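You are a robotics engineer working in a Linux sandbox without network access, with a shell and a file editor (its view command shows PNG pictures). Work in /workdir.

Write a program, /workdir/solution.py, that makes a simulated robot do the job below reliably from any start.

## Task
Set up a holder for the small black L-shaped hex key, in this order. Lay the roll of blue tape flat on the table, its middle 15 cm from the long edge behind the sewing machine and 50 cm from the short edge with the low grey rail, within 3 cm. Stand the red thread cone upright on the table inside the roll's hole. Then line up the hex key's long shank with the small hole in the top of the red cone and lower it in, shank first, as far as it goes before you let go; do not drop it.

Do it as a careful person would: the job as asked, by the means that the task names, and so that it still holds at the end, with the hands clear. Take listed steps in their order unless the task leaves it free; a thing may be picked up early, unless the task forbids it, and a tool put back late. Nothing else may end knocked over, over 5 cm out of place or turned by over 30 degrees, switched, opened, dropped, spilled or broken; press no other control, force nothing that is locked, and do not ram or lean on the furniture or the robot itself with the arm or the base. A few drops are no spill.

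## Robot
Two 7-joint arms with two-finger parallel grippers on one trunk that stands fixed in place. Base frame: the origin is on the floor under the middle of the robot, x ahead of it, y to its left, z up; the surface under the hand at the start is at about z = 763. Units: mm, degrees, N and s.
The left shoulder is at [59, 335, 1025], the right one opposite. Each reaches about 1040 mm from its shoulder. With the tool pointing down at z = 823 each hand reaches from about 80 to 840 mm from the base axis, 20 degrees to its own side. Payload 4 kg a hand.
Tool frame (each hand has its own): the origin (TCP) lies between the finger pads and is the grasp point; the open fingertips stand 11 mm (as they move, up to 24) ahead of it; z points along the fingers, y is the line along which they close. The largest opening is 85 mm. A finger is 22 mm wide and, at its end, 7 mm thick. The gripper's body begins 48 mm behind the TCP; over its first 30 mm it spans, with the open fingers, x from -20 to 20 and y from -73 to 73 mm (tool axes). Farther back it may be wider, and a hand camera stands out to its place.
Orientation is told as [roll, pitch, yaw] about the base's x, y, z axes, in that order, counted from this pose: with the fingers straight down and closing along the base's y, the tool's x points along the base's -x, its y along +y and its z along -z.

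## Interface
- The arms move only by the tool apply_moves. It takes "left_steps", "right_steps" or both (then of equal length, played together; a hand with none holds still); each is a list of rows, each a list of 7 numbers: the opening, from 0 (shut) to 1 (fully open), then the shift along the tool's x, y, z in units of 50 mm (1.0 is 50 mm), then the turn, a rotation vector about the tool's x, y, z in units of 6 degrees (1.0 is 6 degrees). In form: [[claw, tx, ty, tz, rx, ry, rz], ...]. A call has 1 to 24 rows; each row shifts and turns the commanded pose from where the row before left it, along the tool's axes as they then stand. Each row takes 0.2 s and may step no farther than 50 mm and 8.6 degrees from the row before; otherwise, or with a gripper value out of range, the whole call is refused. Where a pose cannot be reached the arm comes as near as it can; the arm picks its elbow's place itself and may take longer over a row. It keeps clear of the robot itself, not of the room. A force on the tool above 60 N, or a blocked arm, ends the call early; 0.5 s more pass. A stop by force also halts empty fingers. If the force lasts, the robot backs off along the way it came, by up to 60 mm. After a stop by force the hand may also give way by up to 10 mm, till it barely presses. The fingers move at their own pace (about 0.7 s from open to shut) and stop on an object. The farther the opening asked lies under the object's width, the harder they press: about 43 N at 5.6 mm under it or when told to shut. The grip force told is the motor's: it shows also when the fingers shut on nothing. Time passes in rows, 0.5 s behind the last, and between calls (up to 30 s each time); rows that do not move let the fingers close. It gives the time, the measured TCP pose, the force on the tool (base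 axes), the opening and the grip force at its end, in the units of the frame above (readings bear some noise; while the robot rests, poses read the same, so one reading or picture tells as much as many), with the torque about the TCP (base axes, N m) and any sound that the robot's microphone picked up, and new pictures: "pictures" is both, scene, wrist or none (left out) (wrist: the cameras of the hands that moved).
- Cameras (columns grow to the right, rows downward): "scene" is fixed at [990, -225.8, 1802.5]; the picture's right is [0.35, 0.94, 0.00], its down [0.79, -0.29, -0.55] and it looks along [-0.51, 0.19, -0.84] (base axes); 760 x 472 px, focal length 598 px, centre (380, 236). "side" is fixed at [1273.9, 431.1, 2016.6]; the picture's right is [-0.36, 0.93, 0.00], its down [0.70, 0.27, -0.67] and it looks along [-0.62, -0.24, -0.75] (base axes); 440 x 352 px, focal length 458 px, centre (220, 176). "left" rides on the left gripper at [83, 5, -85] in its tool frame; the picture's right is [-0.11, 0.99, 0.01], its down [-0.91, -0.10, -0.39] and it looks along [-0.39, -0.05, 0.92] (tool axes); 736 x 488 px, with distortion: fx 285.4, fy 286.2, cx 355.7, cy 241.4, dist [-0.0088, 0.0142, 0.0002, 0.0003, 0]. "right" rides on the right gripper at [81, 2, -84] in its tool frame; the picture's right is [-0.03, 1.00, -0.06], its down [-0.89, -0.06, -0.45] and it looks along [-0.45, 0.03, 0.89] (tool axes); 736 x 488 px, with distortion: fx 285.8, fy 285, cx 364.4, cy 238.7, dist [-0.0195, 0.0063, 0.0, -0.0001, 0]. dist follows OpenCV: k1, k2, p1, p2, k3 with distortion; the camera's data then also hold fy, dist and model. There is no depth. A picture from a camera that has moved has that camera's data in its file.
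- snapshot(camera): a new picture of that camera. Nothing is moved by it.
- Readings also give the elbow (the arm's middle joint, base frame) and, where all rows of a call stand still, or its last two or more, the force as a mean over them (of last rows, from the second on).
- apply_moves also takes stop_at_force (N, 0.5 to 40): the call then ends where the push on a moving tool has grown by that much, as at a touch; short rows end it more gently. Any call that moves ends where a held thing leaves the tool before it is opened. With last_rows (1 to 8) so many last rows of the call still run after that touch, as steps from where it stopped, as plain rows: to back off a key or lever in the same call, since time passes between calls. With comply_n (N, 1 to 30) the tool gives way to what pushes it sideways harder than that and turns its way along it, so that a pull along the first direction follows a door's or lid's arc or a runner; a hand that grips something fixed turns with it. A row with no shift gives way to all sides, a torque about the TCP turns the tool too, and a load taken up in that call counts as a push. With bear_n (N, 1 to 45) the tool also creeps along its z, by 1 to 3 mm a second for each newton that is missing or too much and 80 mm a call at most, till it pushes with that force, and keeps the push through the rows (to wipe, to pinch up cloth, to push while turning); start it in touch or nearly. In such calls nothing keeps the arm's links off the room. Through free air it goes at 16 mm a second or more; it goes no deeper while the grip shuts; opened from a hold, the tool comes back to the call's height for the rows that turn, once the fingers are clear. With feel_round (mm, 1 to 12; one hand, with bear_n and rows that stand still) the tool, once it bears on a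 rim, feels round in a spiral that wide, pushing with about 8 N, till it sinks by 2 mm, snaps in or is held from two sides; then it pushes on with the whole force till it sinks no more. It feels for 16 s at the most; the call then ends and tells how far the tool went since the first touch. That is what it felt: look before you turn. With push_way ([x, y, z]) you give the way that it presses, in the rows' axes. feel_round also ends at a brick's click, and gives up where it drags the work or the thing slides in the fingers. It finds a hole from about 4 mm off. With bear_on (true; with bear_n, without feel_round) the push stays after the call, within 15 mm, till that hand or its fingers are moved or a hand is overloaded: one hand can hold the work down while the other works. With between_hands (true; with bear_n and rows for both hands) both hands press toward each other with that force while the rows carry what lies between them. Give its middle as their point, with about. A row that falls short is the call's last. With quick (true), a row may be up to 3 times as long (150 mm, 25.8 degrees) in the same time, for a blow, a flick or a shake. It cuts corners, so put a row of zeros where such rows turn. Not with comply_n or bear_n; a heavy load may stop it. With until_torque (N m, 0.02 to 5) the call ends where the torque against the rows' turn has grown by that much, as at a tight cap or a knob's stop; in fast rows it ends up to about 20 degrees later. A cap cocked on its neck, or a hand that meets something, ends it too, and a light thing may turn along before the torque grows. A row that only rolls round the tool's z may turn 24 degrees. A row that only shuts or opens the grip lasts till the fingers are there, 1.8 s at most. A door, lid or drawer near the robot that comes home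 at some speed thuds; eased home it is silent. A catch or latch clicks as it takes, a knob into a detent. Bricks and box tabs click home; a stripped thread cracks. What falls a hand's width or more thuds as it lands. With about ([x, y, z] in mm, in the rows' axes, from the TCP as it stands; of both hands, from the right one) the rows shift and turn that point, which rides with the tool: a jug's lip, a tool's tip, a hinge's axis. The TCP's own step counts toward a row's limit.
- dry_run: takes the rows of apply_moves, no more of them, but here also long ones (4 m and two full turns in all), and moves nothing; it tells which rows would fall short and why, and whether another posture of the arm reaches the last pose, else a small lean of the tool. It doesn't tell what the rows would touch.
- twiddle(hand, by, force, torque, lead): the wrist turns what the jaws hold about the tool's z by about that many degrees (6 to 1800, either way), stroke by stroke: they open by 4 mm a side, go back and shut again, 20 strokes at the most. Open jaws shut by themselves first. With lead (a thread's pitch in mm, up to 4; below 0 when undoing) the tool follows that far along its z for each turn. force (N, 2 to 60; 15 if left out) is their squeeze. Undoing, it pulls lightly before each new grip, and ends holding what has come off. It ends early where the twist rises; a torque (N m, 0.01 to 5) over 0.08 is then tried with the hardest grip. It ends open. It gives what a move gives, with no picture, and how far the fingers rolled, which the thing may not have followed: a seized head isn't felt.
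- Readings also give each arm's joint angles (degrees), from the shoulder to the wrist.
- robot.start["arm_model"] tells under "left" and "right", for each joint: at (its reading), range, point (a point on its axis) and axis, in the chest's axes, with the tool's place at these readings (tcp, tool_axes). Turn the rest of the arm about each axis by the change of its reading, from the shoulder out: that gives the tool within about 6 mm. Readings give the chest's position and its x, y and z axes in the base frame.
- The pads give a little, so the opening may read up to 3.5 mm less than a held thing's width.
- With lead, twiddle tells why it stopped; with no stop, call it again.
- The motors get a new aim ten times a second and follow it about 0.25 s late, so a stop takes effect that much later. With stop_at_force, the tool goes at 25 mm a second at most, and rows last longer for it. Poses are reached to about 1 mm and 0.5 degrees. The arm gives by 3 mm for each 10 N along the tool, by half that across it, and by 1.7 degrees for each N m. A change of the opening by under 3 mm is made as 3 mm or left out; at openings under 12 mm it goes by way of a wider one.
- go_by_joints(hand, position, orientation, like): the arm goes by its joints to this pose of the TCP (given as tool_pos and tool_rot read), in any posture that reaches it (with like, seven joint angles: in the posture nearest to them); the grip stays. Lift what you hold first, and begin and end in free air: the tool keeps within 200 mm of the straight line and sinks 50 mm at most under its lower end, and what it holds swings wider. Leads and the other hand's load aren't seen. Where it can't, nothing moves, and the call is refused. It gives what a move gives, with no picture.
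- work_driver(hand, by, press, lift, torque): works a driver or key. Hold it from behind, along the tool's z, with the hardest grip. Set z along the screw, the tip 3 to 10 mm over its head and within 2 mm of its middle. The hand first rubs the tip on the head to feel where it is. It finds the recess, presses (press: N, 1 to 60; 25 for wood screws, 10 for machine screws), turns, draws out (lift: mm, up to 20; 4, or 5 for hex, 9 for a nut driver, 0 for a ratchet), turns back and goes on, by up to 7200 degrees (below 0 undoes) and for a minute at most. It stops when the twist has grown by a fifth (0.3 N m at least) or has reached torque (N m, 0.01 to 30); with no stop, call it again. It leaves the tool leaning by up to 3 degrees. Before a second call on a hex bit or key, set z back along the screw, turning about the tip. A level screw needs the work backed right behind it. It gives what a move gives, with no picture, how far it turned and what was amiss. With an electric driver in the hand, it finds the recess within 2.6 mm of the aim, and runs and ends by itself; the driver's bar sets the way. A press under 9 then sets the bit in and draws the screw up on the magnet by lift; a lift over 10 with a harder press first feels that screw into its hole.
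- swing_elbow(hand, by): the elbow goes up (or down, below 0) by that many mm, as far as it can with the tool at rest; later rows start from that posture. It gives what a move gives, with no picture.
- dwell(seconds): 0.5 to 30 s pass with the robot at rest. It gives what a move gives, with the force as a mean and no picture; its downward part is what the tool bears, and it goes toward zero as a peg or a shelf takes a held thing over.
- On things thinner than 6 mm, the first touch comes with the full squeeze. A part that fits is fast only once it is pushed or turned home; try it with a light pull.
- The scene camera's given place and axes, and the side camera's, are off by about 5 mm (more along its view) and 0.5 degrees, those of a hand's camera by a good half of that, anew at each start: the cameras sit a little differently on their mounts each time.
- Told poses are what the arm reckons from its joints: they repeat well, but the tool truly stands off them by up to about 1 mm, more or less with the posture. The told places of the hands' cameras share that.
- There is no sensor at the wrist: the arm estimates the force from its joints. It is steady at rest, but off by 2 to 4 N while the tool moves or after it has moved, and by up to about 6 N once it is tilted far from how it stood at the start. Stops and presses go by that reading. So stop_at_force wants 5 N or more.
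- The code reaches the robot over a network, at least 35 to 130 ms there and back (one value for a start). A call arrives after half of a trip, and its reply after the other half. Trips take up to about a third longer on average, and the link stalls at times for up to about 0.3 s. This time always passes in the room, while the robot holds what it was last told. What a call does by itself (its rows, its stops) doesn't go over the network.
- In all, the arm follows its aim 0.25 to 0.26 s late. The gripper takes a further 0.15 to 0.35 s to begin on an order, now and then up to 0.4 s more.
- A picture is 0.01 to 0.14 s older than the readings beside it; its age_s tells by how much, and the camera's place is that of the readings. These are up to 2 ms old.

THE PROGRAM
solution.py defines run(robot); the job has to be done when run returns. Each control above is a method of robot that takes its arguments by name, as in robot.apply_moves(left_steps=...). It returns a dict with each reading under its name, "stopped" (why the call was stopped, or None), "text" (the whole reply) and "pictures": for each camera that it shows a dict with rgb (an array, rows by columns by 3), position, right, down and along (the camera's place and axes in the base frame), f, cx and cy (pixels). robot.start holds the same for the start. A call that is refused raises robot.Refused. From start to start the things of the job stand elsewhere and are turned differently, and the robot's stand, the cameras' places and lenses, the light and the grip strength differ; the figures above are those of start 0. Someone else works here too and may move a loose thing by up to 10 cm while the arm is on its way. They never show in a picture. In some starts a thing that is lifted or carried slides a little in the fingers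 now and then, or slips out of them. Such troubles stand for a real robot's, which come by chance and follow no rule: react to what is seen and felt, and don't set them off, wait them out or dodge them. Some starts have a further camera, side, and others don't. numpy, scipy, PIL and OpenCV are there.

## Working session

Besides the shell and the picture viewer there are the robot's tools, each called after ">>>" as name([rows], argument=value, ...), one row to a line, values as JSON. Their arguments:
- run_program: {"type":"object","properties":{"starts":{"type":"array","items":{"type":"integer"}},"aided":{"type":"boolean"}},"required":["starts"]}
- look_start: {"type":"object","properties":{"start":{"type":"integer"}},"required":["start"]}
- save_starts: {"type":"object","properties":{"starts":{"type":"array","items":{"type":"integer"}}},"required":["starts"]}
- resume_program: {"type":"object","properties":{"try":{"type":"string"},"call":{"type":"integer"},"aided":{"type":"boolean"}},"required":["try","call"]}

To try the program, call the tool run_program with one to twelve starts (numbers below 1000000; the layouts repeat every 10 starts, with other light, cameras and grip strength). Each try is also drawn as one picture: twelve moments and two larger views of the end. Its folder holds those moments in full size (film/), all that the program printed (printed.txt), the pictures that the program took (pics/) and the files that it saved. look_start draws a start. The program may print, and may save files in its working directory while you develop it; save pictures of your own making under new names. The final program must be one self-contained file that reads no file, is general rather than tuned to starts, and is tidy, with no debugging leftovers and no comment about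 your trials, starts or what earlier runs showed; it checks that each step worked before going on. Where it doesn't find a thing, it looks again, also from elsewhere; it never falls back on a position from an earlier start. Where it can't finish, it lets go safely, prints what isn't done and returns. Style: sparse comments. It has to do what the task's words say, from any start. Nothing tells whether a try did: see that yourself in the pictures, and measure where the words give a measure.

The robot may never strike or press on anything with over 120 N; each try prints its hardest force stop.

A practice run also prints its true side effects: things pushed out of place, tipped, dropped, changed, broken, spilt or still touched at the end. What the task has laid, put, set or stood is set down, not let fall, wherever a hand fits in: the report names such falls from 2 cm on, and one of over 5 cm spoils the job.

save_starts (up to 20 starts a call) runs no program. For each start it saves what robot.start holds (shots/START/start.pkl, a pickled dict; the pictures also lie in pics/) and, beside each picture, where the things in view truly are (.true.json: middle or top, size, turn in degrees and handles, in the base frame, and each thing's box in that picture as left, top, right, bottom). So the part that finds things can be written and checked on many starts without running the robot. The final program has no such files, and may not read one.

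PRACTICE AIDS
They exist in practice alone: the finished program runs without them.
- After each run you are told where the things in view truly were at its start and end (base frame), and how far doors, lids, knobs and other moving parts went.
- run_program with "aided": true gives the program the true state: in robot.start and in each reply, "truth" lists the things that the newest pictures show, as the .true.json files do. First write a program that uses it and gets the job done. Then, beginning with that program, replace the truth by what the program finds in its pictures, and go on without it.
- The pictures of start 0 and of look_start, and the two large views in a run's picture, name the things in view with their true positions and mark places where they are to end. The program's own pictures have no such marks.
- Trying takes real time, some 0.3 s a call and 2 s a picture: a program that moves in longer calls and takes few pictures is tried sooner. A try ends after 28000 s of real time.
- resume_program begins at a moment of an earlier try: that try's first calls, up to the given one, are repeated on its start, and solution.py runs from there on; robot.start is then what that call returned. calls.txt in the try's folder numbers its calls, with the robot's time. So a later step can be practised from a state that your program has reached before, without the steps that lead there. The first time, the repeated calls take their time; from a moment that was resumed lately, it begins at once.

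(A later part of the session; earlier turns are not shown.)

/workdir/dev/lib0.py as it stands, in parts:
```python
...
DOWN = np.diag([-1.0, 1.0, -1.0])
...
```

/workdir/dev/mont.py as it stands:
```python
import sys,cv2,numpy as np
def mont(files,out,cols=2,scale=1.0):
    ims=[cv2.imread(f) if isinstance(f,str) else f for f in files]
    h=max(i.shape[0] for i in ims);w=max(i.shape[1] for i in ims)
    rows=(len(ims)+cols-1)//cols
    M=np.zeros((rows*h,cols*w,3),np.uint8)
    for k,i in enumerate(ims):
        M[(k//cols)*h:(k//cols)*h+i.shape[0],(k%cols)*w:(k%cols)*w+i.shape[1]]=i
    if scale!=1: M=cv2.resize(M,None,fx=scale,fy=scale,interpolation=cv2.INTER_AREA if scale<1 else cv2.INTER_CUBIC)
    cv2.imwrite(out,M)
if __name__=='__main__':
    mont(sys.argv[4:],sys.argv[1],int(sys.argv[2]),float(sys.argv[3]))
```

```bash
cd /workdir; ls runs; cut -c1-260 runs/*3_start0/printed.txt | sed 's/ q \[[^]]*\]//'
```

```text
002_start0
003_start0
003_start6
       * masking tape [488.0, 192.0, 775.0] yaw 116.0 tilt 0 [763.0, 788.0] 
       * red thread cone [327.0, 84.0, 822.0] yaw 39.0 tilt 0 [763.0, 881.0] 
       * hex key [551.0, -67.0, 764.0] yaw -113.0 tilt 0 [763.0, 766.0] [[540.0, -52.0, 764.0]]
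       * blue thread cone [400.0, 334.0, 822.0] yaw 102.0 tilt 0 [763.0, 881.0] 
 left t 3.5 to [ 350.  420. 1150.] err [0.1 0.1 0.2] ang 0.22 F [-0.7, -0.8, 0.3] w 85.2 0.0 stop 
jump right t 13.6 [492.17 144.3  963.  ] err [-0.07 -0.1  -0.1 ] like [ 47.66  51.17  -0.    41.78  -0.    87.06 -42.66] got [47.9, 51.4, 1.3, 41.3, -1.0, 87.5, -41.8] None
 right t 14.9 to [492.17 144.3  863.  ] err [ 0.13  1.   -0.4 ] ang 0.25 F [-0.3, -0.2, -0.4] w 45.2 0.1 stop 
 right t 15.9 to [492.17 144.3  823.  ] err [-0.17 -0.1   0.4 ] ang 0.25 F [-0.6, 0.2, 0.5] w 45.2 0.0 stop 
 right t 16.7 to [492.17 144.3  823.  ] err [-0.17 -0.4   0.3 ] ang 0.22 F [0.2, -0.6, 0.2] w 45.2 0.1 stop 
 right t 18.6 to [492.17 144.3  791.  ] err [ 0.93  0.5  -0.7 ] ang 0.22 F [-0.2, -0.4, 0.1] w 45.2 0.1 stop 
 right t 20.0 to [493.1 144.8 790.3] err [-0.2  0.   0.6] ang 0.00 F [-0.9, -0.9, 0.0] w 18.4 42.5 stop 
       * masking tape [489.0, 191.0, 775.0] yaw 115.0 tilt 0 [763.0, 788.0] 
 right t 21.1 to [493.17 143.3  811.  ] err [-0.37 -0.4  -0.6 ] ang 0.24 F [0.0, -0.6, -1.2] w 18.4 42.8 stop 
       * masking tape [489.0, 189.0, 795.0] yaw 115.0 tilt 0 [782.0, 809.0] 
 right t 22.5 to [467.85  76.58 810.6 ] err [-0.25 -0.28  1.4 ] ang 0.22 F [-1.0, 0.5, -1.0] w 18.4 42.8 stop 
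       * masking tape [464.0, 123.0, 797.0] yaw 115.0 tilt 0 [784.0, 810.0] 
 right t 23.9 to [442.91  10.27 810.8 ] err [-0.31  1.33  0.3 ] ang 0.41 F [-1.3, 1.1, -0.3] w 18.4 43.0 stop 
       * masking tape [439.0, 58.0, 796.0] yaw 115.0 tilt 0 [783.0, 809.0] 
 right t 25.4 to [417.96 -56.05 811.  ] err [-0.36 -0.35  0.4 ] ang 0.36 F [-0.9, 1.2, -1.0] w 18.4 42.4 stop 
       * masking tape [414.0, -10.0, 796.0] yaw 115.0 tilt 1 [783.0, 809.0] 
 right t 27.9 to [417.96 -56.05 786.  ] err [ 0.74 -0.25  4.7 ] ang 0.22 F [-0.9, -0.3, 0.4] w 18.4 42.6 stop stopped in row 9 (right hand): the force on the tool changed by as much as was asked; the commanded pose 
       * masking tape [415.0, -10.0, 775.0] yaw 115.0 tilt 0 [763.0, 788.0] 
 right t 29.2 to [418.7 -56.3 790.7] err [0. 0. 0.] ang 0.10 F [-0.9, -0.2, 0.0] w 45.6 0.1 stop 
 right t 31.4 to [ 417.96  -56.05 1011.  ] err [ 0.04 -0.65  0.5 ] ang 0.32 F [-0.6, -0.3, -1.1] w 45.6 0.0 stop 
 right t 33.5 to [ 435.39 -255.29 1061.  ] err [-0.09 -0.51  0.4 ] ang 0.20 F [-1.0, 0.4, 0.3] w 45.6 0.1 stop 
jump left t 45.1 [ 327.   84. 1063.] err [ 0.1 -0.2 -0.2] like [ 42.66   7.71   0.    95.03  -0.    77.26 -47.66] got [41.2, 7.8, -1.5, 95.0, 0.2, 77.3, -47.8] None
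 left t 46.5 to [327.  84. 963.] err [0.2 0.4 0.3] ang 0.10 F [-1.0, 0.2, 1.4] w 70.4 0.0 stop 
 left t 47.5 to [327.  84. 918.] err [-0.3  0.2 -0.5] ang 0.14 F [-1.1, 0.2, 1.5] w 70.4 0.1 stop 
       * red thread cone [391.0, 107.0, 822.0] yaw 38.0 tilt 0 [763.0, 881.0] 
 left t 48.6 to [391. 107. 918.] err [ 0.3 -0.3  0.6] ang 0.14 F [-2.3, 0.2, 0.5] w 70.4 0.1 stop 
       * red thread cone [408.0, 112.0, 822.0] yaw 38.0 tilt 0 [763.0, 881.0] 
 left t 51.4 to [408. 112. 868.] err [ 0.6 -0.6 -0.6] ang 0.00 F [-2.4, 0.5, 1.7] w 70.4 0.2 stop 
 left t 53.3 to [408.6 111.4 867.4] err [0.  0.  0.5] ang 0.41 F [-1.7, 0.7, 0.7] w 46.0 42.5 stop 
       * red thread cone [408.0, 111.0, 822.0] yaw 38.0 tilt 0 [763.0, 881.0] 
 left t 54.7 to [408. 111. 903.] err [0.  0.3 0.8] ang 0.17 F [-1.9, -0.2, -2.6] w 46.0 42.2 stop 
       * red thread cone [407.0, 111.0, 858.0] yaw 38.0 tilt 1 [798.0, 917.0] 
 left t 55.9 to [410.33  70.87 903.53] err [ 0.47 -0.57 -0.93] ang 0.10 F [-0.4, 0.8, -1.0] w 46.0 41.9 stop 
       * red thread cone [410.0, 70.0, 857.0] yaw 38.0 tilt 1 [797.0, 916.0] 
 left t 56.8 to [412.67  30.43 903.27] err [-0.77  0.47  0.33] ang 0.14 F [-1.4, 0.8, -1.0] w 46.0 42.6 stop 
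       * red thread cone [411.0, 31.0, 858.0] yaw 38.0 tilt 1 [798.0, 917.0] 
 left t 58.2 to [415. -10. 903.] err [ 0.8 -0.5 -0.2] ang 0.33 F [-2.4, 1.2, -0.7] w 46.0 42.7 stop 
       * red thread cone [415.0, -10.0, 857.0] yaw 38.0 tilt 0 [797.0, 916.0] 
 left t 59.1 to [415. -10. 903.] err [-0.2  0.2  0.5] ang 0.46 F [-1.4, -0.3, -1.3] w 46.0 42.4 stop 
       * red thread cone [414.0, -10.0, 857.0] yaw 39.0 tilt 1 [798.0, 917.0] 
 left t 62.7 to [415. -10. 861.] err [-0.2 -0.2  7.5] ang 0.14 F [-0.1, -0.3, 1.8] w 46.0 42.7 stop stopped in row 15 (left hand): the force on the tool changed by as much as was asked; the commanded pose now lies o
       * red thread cone [414.0, -10.0, 822.0] yaw 38.0 tilt 1 [763.0, 882.0] 
 left t 64.1 to [414.8 -10.2 868.5] err [ 0.1 -0.1  0. ] ang 0.00 F [0.0, -0.4, 1.9] w 70.0 0.1 stop 
       * red thread cone [414.0, -10.0, 822.0] yaw 38.0 tilt 0 [763.0, 881.0] 
 left t 65.6 to [415. -10. 963.] err [-0.6  0.8  0.2] ang 0.25 F [-0.6, 1.0, -1.8] w 70.0 0.0 stop 
 left t 68.3 to [ 393.21  239.05 1103.  ] err [-0.31  0.65 -0.6 ] ang 0.22 F [-1.2, -0.6, 0.4] w 70.0 0.0 stop 
jump right t 76.0 [ 545.45 -114.62  963.  ] err [-0.15 -0.18 -0.2 ] like [ 23.93  33.76  -0.    75.2   -0.    71.05 133.07] got [22.5, 33.9, -2.5, 75.1, 1.6, 71.1, 131.8] None
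 right t 77.1 to [ 545.45 -114.62  873.  ] err [0.35 0.32 0.8 ] ang 0.46 F [-1.1, -0.2, 0.4] w 20.4 0.1 stop 
 right t 78.3 to [ 545.45 -114.62  813.  ] err [-0.85  0.22 -0.9 ] ang 0.22 F [-1.9, 0.4, -1.0] w 20.4 0.1 stop 
 right t 79.1 to [ 545.45 -114.62  813.  ] err [ 0.35 -0.58  0.6 ] ang 0.28 F [-1.8, 0.2, -0.9] w 20.4 0.1 stop 
 right t 83.0 to [ 545.45 -114.62  778.  ] err [0.65 0.22 8.8 ] ang 0.42 F [-0.7, -0.3, 0.3] w 20.4 0.0 stop stopped in row 17 (right hand): the force on the tool changed by as much as was asked; the commanded pose 
 right t 84.3 to [ 546.1 -114.4  786.8] err [0. 0. 0.] ang 0.00 F [-0.5, -0.2, -0.5] w 2.8 37.0 stop 
 right t 85.3 to [ 546.1 -114.4  806.8] err [-0.4 -0.3 -0.4] ang 0.10 F [-0.6, 0.3, -0.2] w 2.8 37.5 stop 
       * hex key [551.0, -67.0, 784.0] yaw -113.0 tilt 0 [782.0, 785.0] [[539.0, -52.0, 784.0]]
 right t 87.8 to [ 428.6 -177.7  913. ] err [-0.2  0.2  0.5] ang 0.14 F [-1.5, -0.1, -0.3] w 2.8 36.9 stop 
       * hex key [433.0, -130.0, 890.0] yaw -113.0 tilt 0 [889.0, 892.0] [[422.0, -115.0, 890.0]]
jump right t 97.2 [ 428.6 -177.7  913. ] err [-0.1 -0.1 -0.4] like [ -8.88  26.36 -43.64 107.08  21.9   55.23 -39.55] got [-6.4, 27.0, -40.2, 105.8, 21.0, 55.1, -38.0] None
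       * hex key [446.0, -222.0, 890.0] yaw 95.0 tilt 0 [888.0, 892.0] [[463.0, -230.0, 890.0]]
 right t 101.5 to [ 428.6 -177.7  988. ] err [-0.2 -1.   0.8] ang 0.71 F [-0.8, -2.8, -2.4] w 2.8 36.5 stop 
       * hex key [440.0, -154.0, 943.0] yaw -77.0 tilt 91 [895.0, 991.0] [[456.0, -153.0, 933.0]]
 right t 103.8 to [384.08 -35.2  988.  ] err [-0.18  0.3  -1.4 ] ang 0.25 F [-1.6, -3.1, -1.9] w 2.8 37.5 stop 
       * hex key [396.0, -11.0, 941.0] yaw 128.0 tilt 90 [893.0, 988.0] [[412.0, -10.0, 931.0]]
 left t 105.5 to [382.75 117.76 978.  ] err [ 0.85 -0.06  0.5 ] ang 0.22 F [-0.8, 1.2, 0.9] w 70.0 0.0 stop 
       * hex key [396.0, -12.0, 940.0] yaw 126.0 tilt 90 [893.0, 988.0] [[412.0, -10.0, 931.0]]
 right t 109.8 to [384.08 -35.2  898.  ] err [0.12 0.4  0.4 ] ang 0.51 F [-0.5, -3.3, -1.4] w 2.4 37.2 stop 
       * hex key [396.0, -12.0, 852.0] yaw 93.0 tilt 89 [805.0, 900.0] [[412.0, -10.0, 843.0]]
 right t 113.0 to [384.08 -35.2  876.  ] err [-0.38 -0.1   6.7 ] ang 0.71 F [-0.5, -2.4, -1.5] w 2.4 37.9 stop stopped in row 14 (right hand): the force on the tool changed by as much as was asked; the commande
       * hex key [396.0, -11.0, 837.0] yaw -177.0 tilt 90 [789.0, 885.0] [[412.0, -10.0, 828.0]]
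 right t 114.3 to [383.7 -35.3 882.7] err [ 0.5 -0.3  0.2] ang 0.54 F [-0.7, -3.9, -1.8] w 16.0 0.0 stop 
       * hex key [391.0, -12.0, 837.0] yaw 6.0 tilt 90 [788.0, 887.0] [[406.0, -10.0, 826.0]]
 right t 116.3 to [378.85 -66.18 882.9 ] err [-0.15  0.28 -0.4 ] ang 0.00 F [-1.2, -3.2, -1.8] w 16.0 0.0 stop 
 right t 118.0 to [ 394.66 -155.14  982.9 ] err [-0.26 -0.36  0.7 ] ang 0.10 F [-1.2, -2.5, -1.0] w 16.0 0.0 stop 
```

```bash
cd /workdir; cut -c1-200 runs/003_start6/printed.txt | sed 's/ q \[[^]]*\]//' | sed -n '/jump right t 7/,/jump right t 9/p'; grep -c . runs/003_start6/printed.txt; grep '\*' runs/003_start6/printed.txt | head -24; P=runs/003_start0/pics; ls $P/*.png | tr '\n' ' '; python3 dev/mont.py dev/m1.png 3 0.8 $(ls $P/*.png | grep -v 000_ | sed -n '2p;4,7p;10,15p;17p')
```

```text
jump right t 76.5 [ 445.67 -249.42  955.  ] err [ 0.03 -0.58 -0.1 ] like [ 11.79  17.21  -0.   103.83  -0.    58.96 133.21] got [9.6, 17.4, -2.3, 103.7, 0.6, 59.1, 132.9] None
 right t 77.7 to [ 445.67 -249.42  865.  ] err [0.43 1.12 0.2 ] ang 0.32 F [-1.1, -0.3, -0.1] w 19.6 0.1 stop 
 right t 79.0 to [ 445.67 -249.42  805.  ] err [-0.47 -0.78 -0.3 ] ang 0.22 F [-0.4, 1.6, -1.5] w 19.6 0.1 stop 
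 right t 79.8 to [ 445.67 -249.42  805.  ] err [0.03 1.12 0.  ] ang 0.22 F [0.5, 0.5, -1.8] w 19.6 0.0 stop 
 right t 83.7 to [ 445.67 -249.42  770.  ] err [-0.57 -0.48  9.3 ] ang 0.22 F [-0.5, 1.3, 0.4] w 19.6 0.1 stop stopped in row 16 (right hand): the force o
 right t 85.3 to [ 445.1 -249.9  779.3] err [-0.1  0.  -0.1] ang 0.00 F [-0.6, 1.5, 0.5] w 3.0 75.5 stop 
       * hex key [461.0, -205.0, 758.0] yaw -125.0 tilt 3 [755.0, 762.0] [[453.0, -188.0, 759.0]]
 right t 86.3 to [ 445.  -249.9  799.2] err [1.  0.2 0.3] ang 0.14 F [-1.3, 0.7, -0.1] w 2.2 75.8 stop 
       * hex key [462.0, -205.0, 779.0] yaw -125.0 tilt 3 [775.0, 783.0] [[454.0, -188.0, 780.0]]
 right t 88.6 to [ 365.92 -195.37  905.  ] err [-0.22 -0.03  0.  ] ang 0.00 F [-0.8, -0.5, -1.3] w 2.2 75.8 stop 
       * hex key [381.0, -150.0, 885.0] yaw -125.0 tilt 4 [880.0, 890.0] [[373.0, -133.0, 885.0]]
jump right t 98.1 [ 365.92 -195.37  905.  ] err [-0.12 -0.03  0.  ] like [-17.91  21.61 -53.86 118.99  22.79  50.16 -51.  ] got [-17.6, 23.7, -54.0, 117.8, 25.0, 50.5, -52.3] None
77
       * masking tape [338.0, 21.0, 766.0] yaw -111.0 tilt 0 [754.0, 778.0] 
       * red thread cone [452.0, 156.0, 814.0] yaw -100.0 tilt 0 [755.0, 873.0] 
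       * hex key [461.0, -204.0, 756.0] yaw -125.0 tilt 0 [754.0, 757.0] [[453.0, -187.0, 756.0]]
       * blue thread cone [394.0, 324.0, 814.0] yaw 128.0 tilt 0 [755.0, 873.0] 
       * masking tape [337.0, 20.0, 766.0] yaw -110.0 tilt 0 [754.0, 778.0] 
       * masking tape [337.0, 18.0, 786.0] yaw -110.0 tilt 0 [774.0, 798.0] 
       * masking tape [347.0, 3.0, 786.0] yaw -110.0 tilt 1 [773.0, 798.0] 
       * masking tape [360.0, -12.0, 785.0] yaw -110.0 tilt 0 [773.0, 798.0] 
       * masking tape [372.0, -27.0, 786.0] yaw -111.0 tilt 0 [775.0, 798.0] 
       * masking tape [371.0, -26.0, 766.0] yaw -111.0 tilt 0 [754.0, 778.0] 
       * masking tape [372.0, -26.0, 766.0] yaw -111.0 tilt 0 [754.0, 778.0] 
       * red thread cone [452.0, 155.0, 814.0] yaw -100.0 tilt 0 [754.0, 873.0] 
       * red thread cone [452.0, 156.0, 850.0] yaw -100.0 tilt 0 [790.0, 909.0] 
       * red thread cone [424.0, 94.0, 849.0] yaw -101.0 tilt 0 [789.0, 908.0] 
       * red thread cone [398.0, 36.0, 849.0] yaw -100.0 tilt 0 [789.0, 908.0] 
       * red thread cone [372.0, -26.0, 849.0] yaw -101.0 tilt 0 [790.0, 908.0] 
       * red thread cone [371.0, -26.0, 849.0] yaw -101.0 tilt 1 [790.0, 909.0] 
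       * red thread cone [371.0, -26.0, 814.0] yaw -101.0 tilt 0 [754.0, 873.0] 
       * red thread cone [371.0, -25.0, 814.0] yaw -101.0 tilt 0 [755.0, 873.0] 
       * hex key [461.0, -205.0, 758.0] yaw -125.0 tilt 3 [755.0, 762.0] [[453.0, -188.0, 759.0]]
       * hex key [462.0, -205.0, 779.0] yaw -125.0 tilt 3 [775.0, 783.0] [[454.0, -188.0, 780.0]]
       * hex key [381.0, -150.0, 885.0] yaw -125.0 tilt 4 [880.0, 890.0] [[373.0, -133.0, 885.0]]
       * hex key [377.0, -241.0, 886.0] yaw 88.0 tilt 5 [880.0, 891.0] [[393.0, -251.0, 886.0]]
       * hex key [380.0, -178.0, 934.0] yaw 84.0 tilt 85 [887.0, 982.0] [[396.0, -179.0, 925.0]]
runs/003_start0/pics/000_left.png runs/003_start0/pics/000_right.png runs/003_start0/pics/000_scene.png runs/003_start0/pics/000_side.png runs/003_start0/pics/005_right.png runs/003_start0/pics/012_right.png runs/003_start0/pics/025_left.png runs/003_start0/pics/028_left.png runs/003_start0/pics/032_left.png runs/003_start0/pics/039_left.png runs/003_start0/pics/044_left.png runs/003_start0/pics/050_right.png runs/003_start0/pics/053_right.png runs/003_start0/pics/058_right.png runs/003_start0/pics/063_right.png runs/003_start0/pics/067_right.png runs/003_start0/pics/068_left.png runs/003_start0/pics/072_right.png runs/003_start0/pics/073_left.png runs/003_start0/pics/077_right.png runs/003_start0/pics/078_left.png 
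```

View /workdir/dev/m1.png

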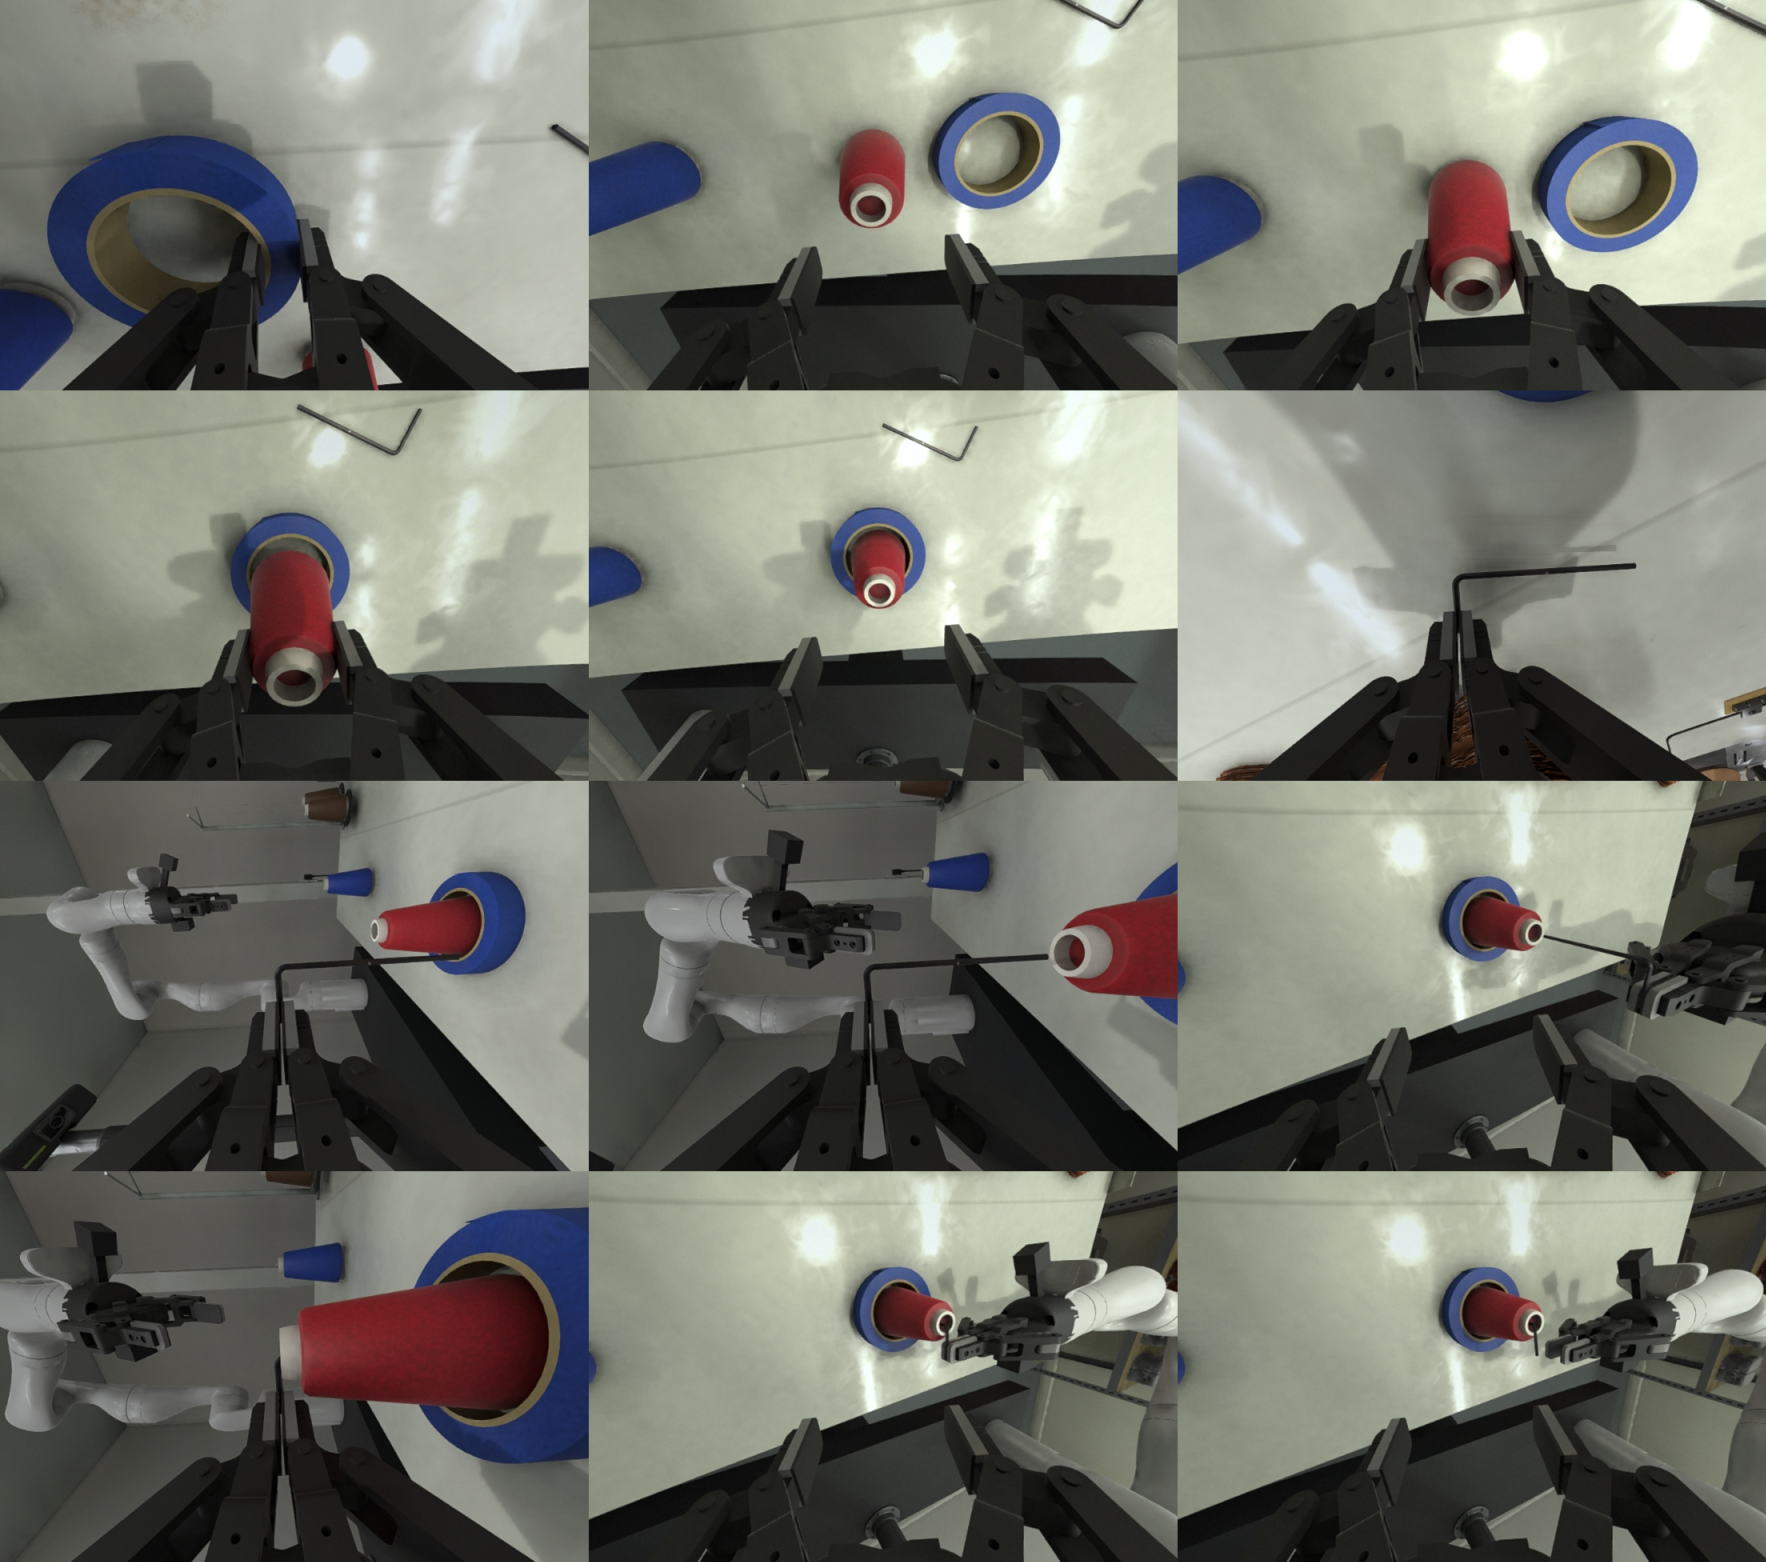

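```bash
cd /workdir; cat > dev/view0.py <<'E'
class View:
    def __init__(self, pic, mount=np.zeros(6)):
        R = np.array([pic['right'], pic['down'], pic['along']], float)
        self.c = np.asarray(pic['position'], float) + mount[:3] @ R
        self.R = Rot.from_rotvec(np.radians(mount[3:])).as_matrix() @ R
        self.f = np.array([pic['f'], pic.get('fy', pic['f'])]); self.centre = np.array([pic['cx'], pic['cy']])
        self.dist = np.asarray(pic.get('dist', np.zeros(5)), float)
        self.rgb = np.asarray(pic['rgb'], np.float32)
    def project(self, P):
        Q = (np.asarray(P) - self.c) @ self.R.T
        x, y = Q[..., 0] / Q[..., 2], Q[..., 1] / Q[..., 2]
        k1, k2, p1, p2, k3 = self.dist
        r2 = x * x + y * y
        g = 1 + r2 * (k1 + r2 * (k2 + r2 * k3))
        return np.stack([x * g + 2 * p1 * x * y + p2 * (r2 + 2 * x * x), y * g + p1 * (r2 + 2 * y * y) + 2 * p2 * x * y], -1) * self.f + self.centre
E
cat > dev/t_fing.py <<'E'
exec(open('dev/lib0.py').read()+open('dev/view0.py').read())
import sys; sys.path.insert(0,'dev')
from mont import mont
ims=[]
for s,h in [(3,'right'),(9,'left'),(1,'left')]:
    d=pickle.load(open(f'shots/{s}/start.pkl','rb'))
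    v=View(d['pictures'][h]); p=np.array(d[h+'_tool_pos']); R=Rot.from_euler('xyz', d[h + '_tool_rot'], degrees=True).as_matrix() @ DOWN
    for sg in (-1,1):
        P=np.array([[x,sg*y,z] for x in(-11,11) for y in (42.6,50) for z in (11,-26.5)])@R.T+p
        uv=v.project(P); c=uv.mean(0).astype(int)
        im=cv2.resize(d['pictures'][h]['rgb'][c[1]-80:c[1]+80,c[0]-80:c[0]+80,::-1],None,fx=3.5,fy=3.5,interpolation=cv2.INTER_CUBIC)
        im=(255*(im/255.)**0.6).astype(np.uint8)
        for q in uv: cv2.circle(im,tuple(np.round((q-c+80+.5)*3.5-.5).astype(int)),2,(0,0,255),-1)
        ims.append(im)
mont(ims[0::2]+ims[1::2],'dev/z.png',3)
E
python3 dev/t_fing.py
```

```text
(no output)
```

View /workdir/dev/z.png

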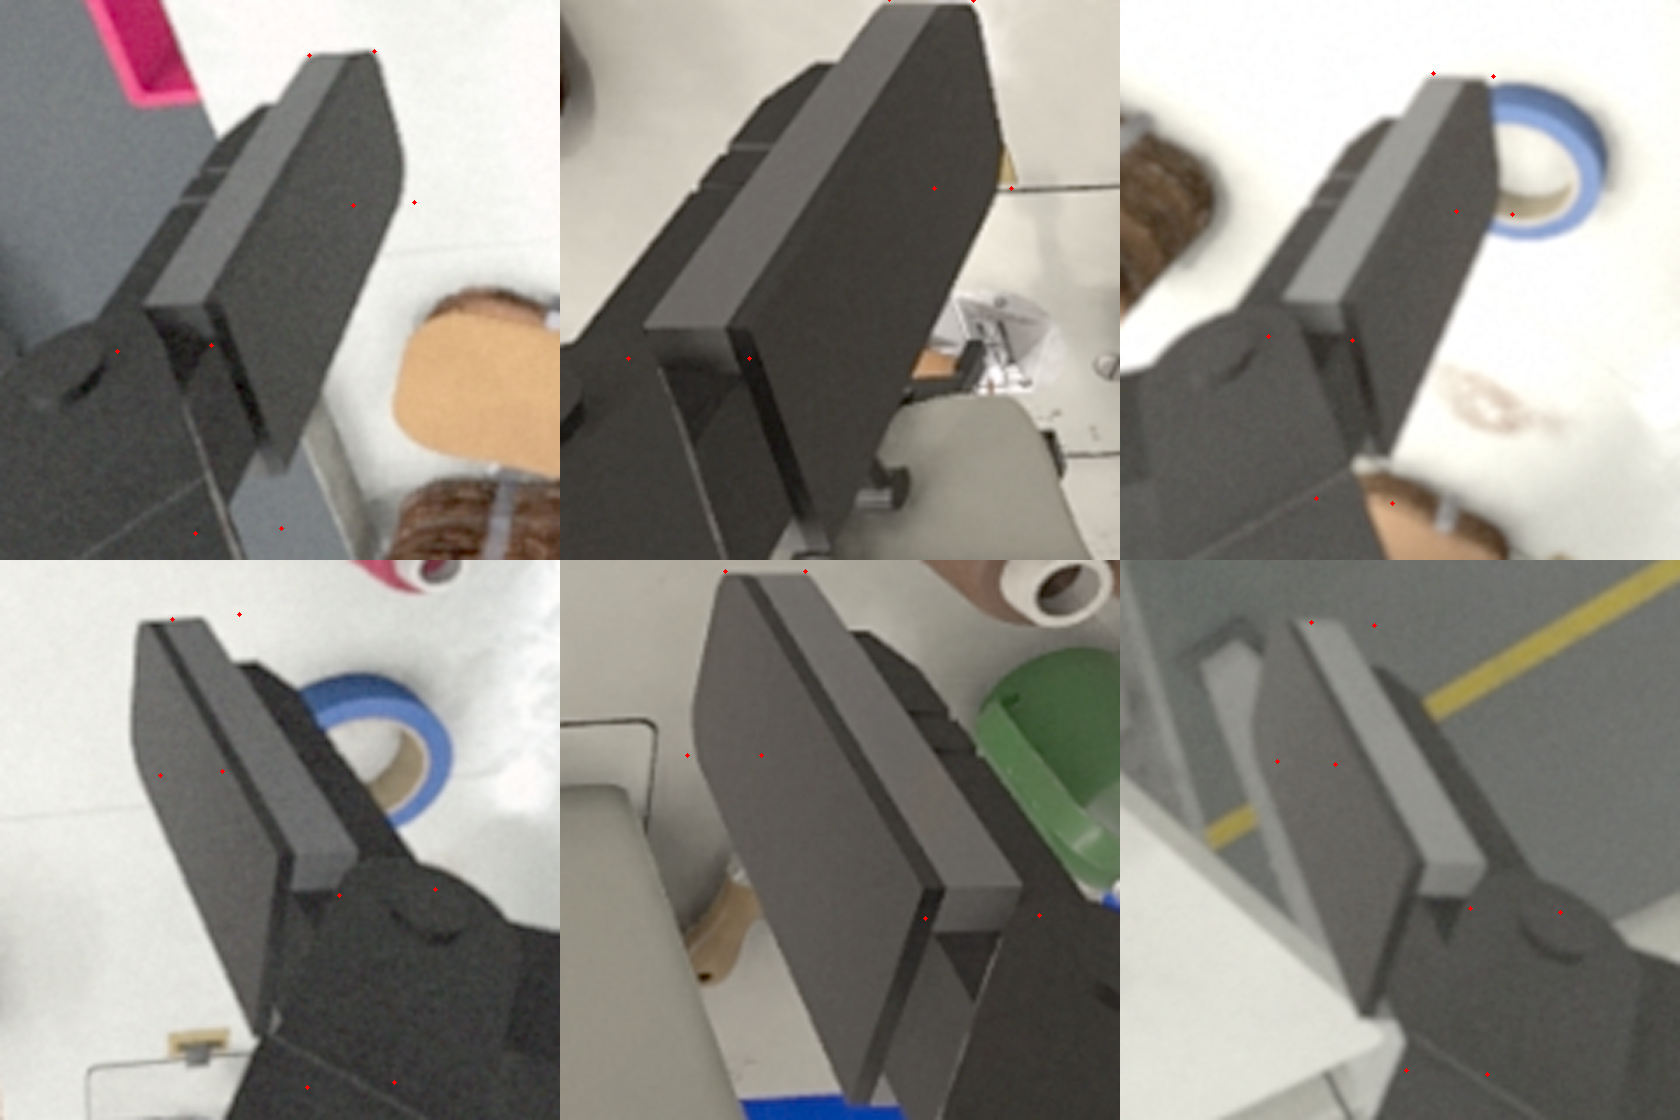

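>>> save_starts(starts=[20,21,22,23,24,25,26,27,28,29,30,31,32,33,34,35,36,37,38,39])

```text
shots/20: start.pkl, pics/000_scene.true.json, pics/000_right.true.json, pics/000_left.true.json, pics/000_side.true.json
shots/21: start.pkl, pics/000_scene.true.json, pics/000_right.true.json, pics/000_left.true.json, pics/000_side.true.json
shots/22: start.pkl, pics/000_scene.true.json, pics/000_right.true.json, pics/000_left.true.json, pics/000_side.true.json
shots/23: start.pkl, pics/000_scene.true.json, pics/000_right.true.json, pics/000_left.true.json, pics/000_side.true.json
shots/24: start.pkl, pics/000_scene.true.json, pics/000_right.true.json, pics/000_left.true.json, pics/000_side.true.json
shots/25: start.pkl, pics/000_scene.true.json, pics/000_right.true.json, pics/000_left.true.json, pics/000_side.true.json
shots/26: start.pkl, pics/000_scene.true.json, pics/000_right.true.json, pics/000_left.true.json, pics/000_side.true.json
shots/27: start.pkl, pics/000_scene.true.json, pics/000_right.true.json, pics/000_left.true.json, pics/000_side.true.json
shots/28: start.pkl, pics/000_scene.true.json, pics/000_right.true.json, pics/000_left.true.json, pics/000_side.true.json
shots/29: start.pkl, pics/000_scene.true.json, pics/000_right.true.json, pics/000_left.true.json, pics/000_side.true.json
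shots/30: start.pkl, pics/000_scene.true.json, pics/000_right.true.json, pics/000_left.true.json, pics/000_side.true.json
shots/31: start.pkl, pics/000_scene.true.json, pics/000_right.true.json, pics/000_left.true.json, pics/000_side.true.json
shots/32: start.pkl, pics/000_scene.true.json, pics/000_right.true.json, pics/000_left.true.json, pics/000_side.true.json
shots/33: start.pkl, pics/000_scene.true.json, pics/000_right.true.json, pics/000_left.true.json, pics/000_side.true.json
shots/34: start.pkl, pics/000_scene.true.json, pics/000_right.true.json, pics/000_left.true.json, pics/000_side.true.json
shots/35: start.pkl, pics/000_scene.true.json, pics/000_right.true.json, pics/000_left.true.json, pics/000_side.true.json
shots/36: start.pkl, pics/000_scene.true.json, pics/000_right.true.json, pics/000_left.true.json, pics/000_side.true.json
shots/37: start.pkl, pics/000_scene.true.json, pics/000_right.true.json, pics/000_left.true.json, pics/000_side.true.json
shots/38: start.pkl, pics/000_scene.true.json, pics/000_right.true.json, pics/000_left.true.json, pics/000_side.true.json
shots/39: start.pkl, pics/000_scene.true.json, pics/000_right.true.json, pics/000_left.true.json, pics/000_side.true.json
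```

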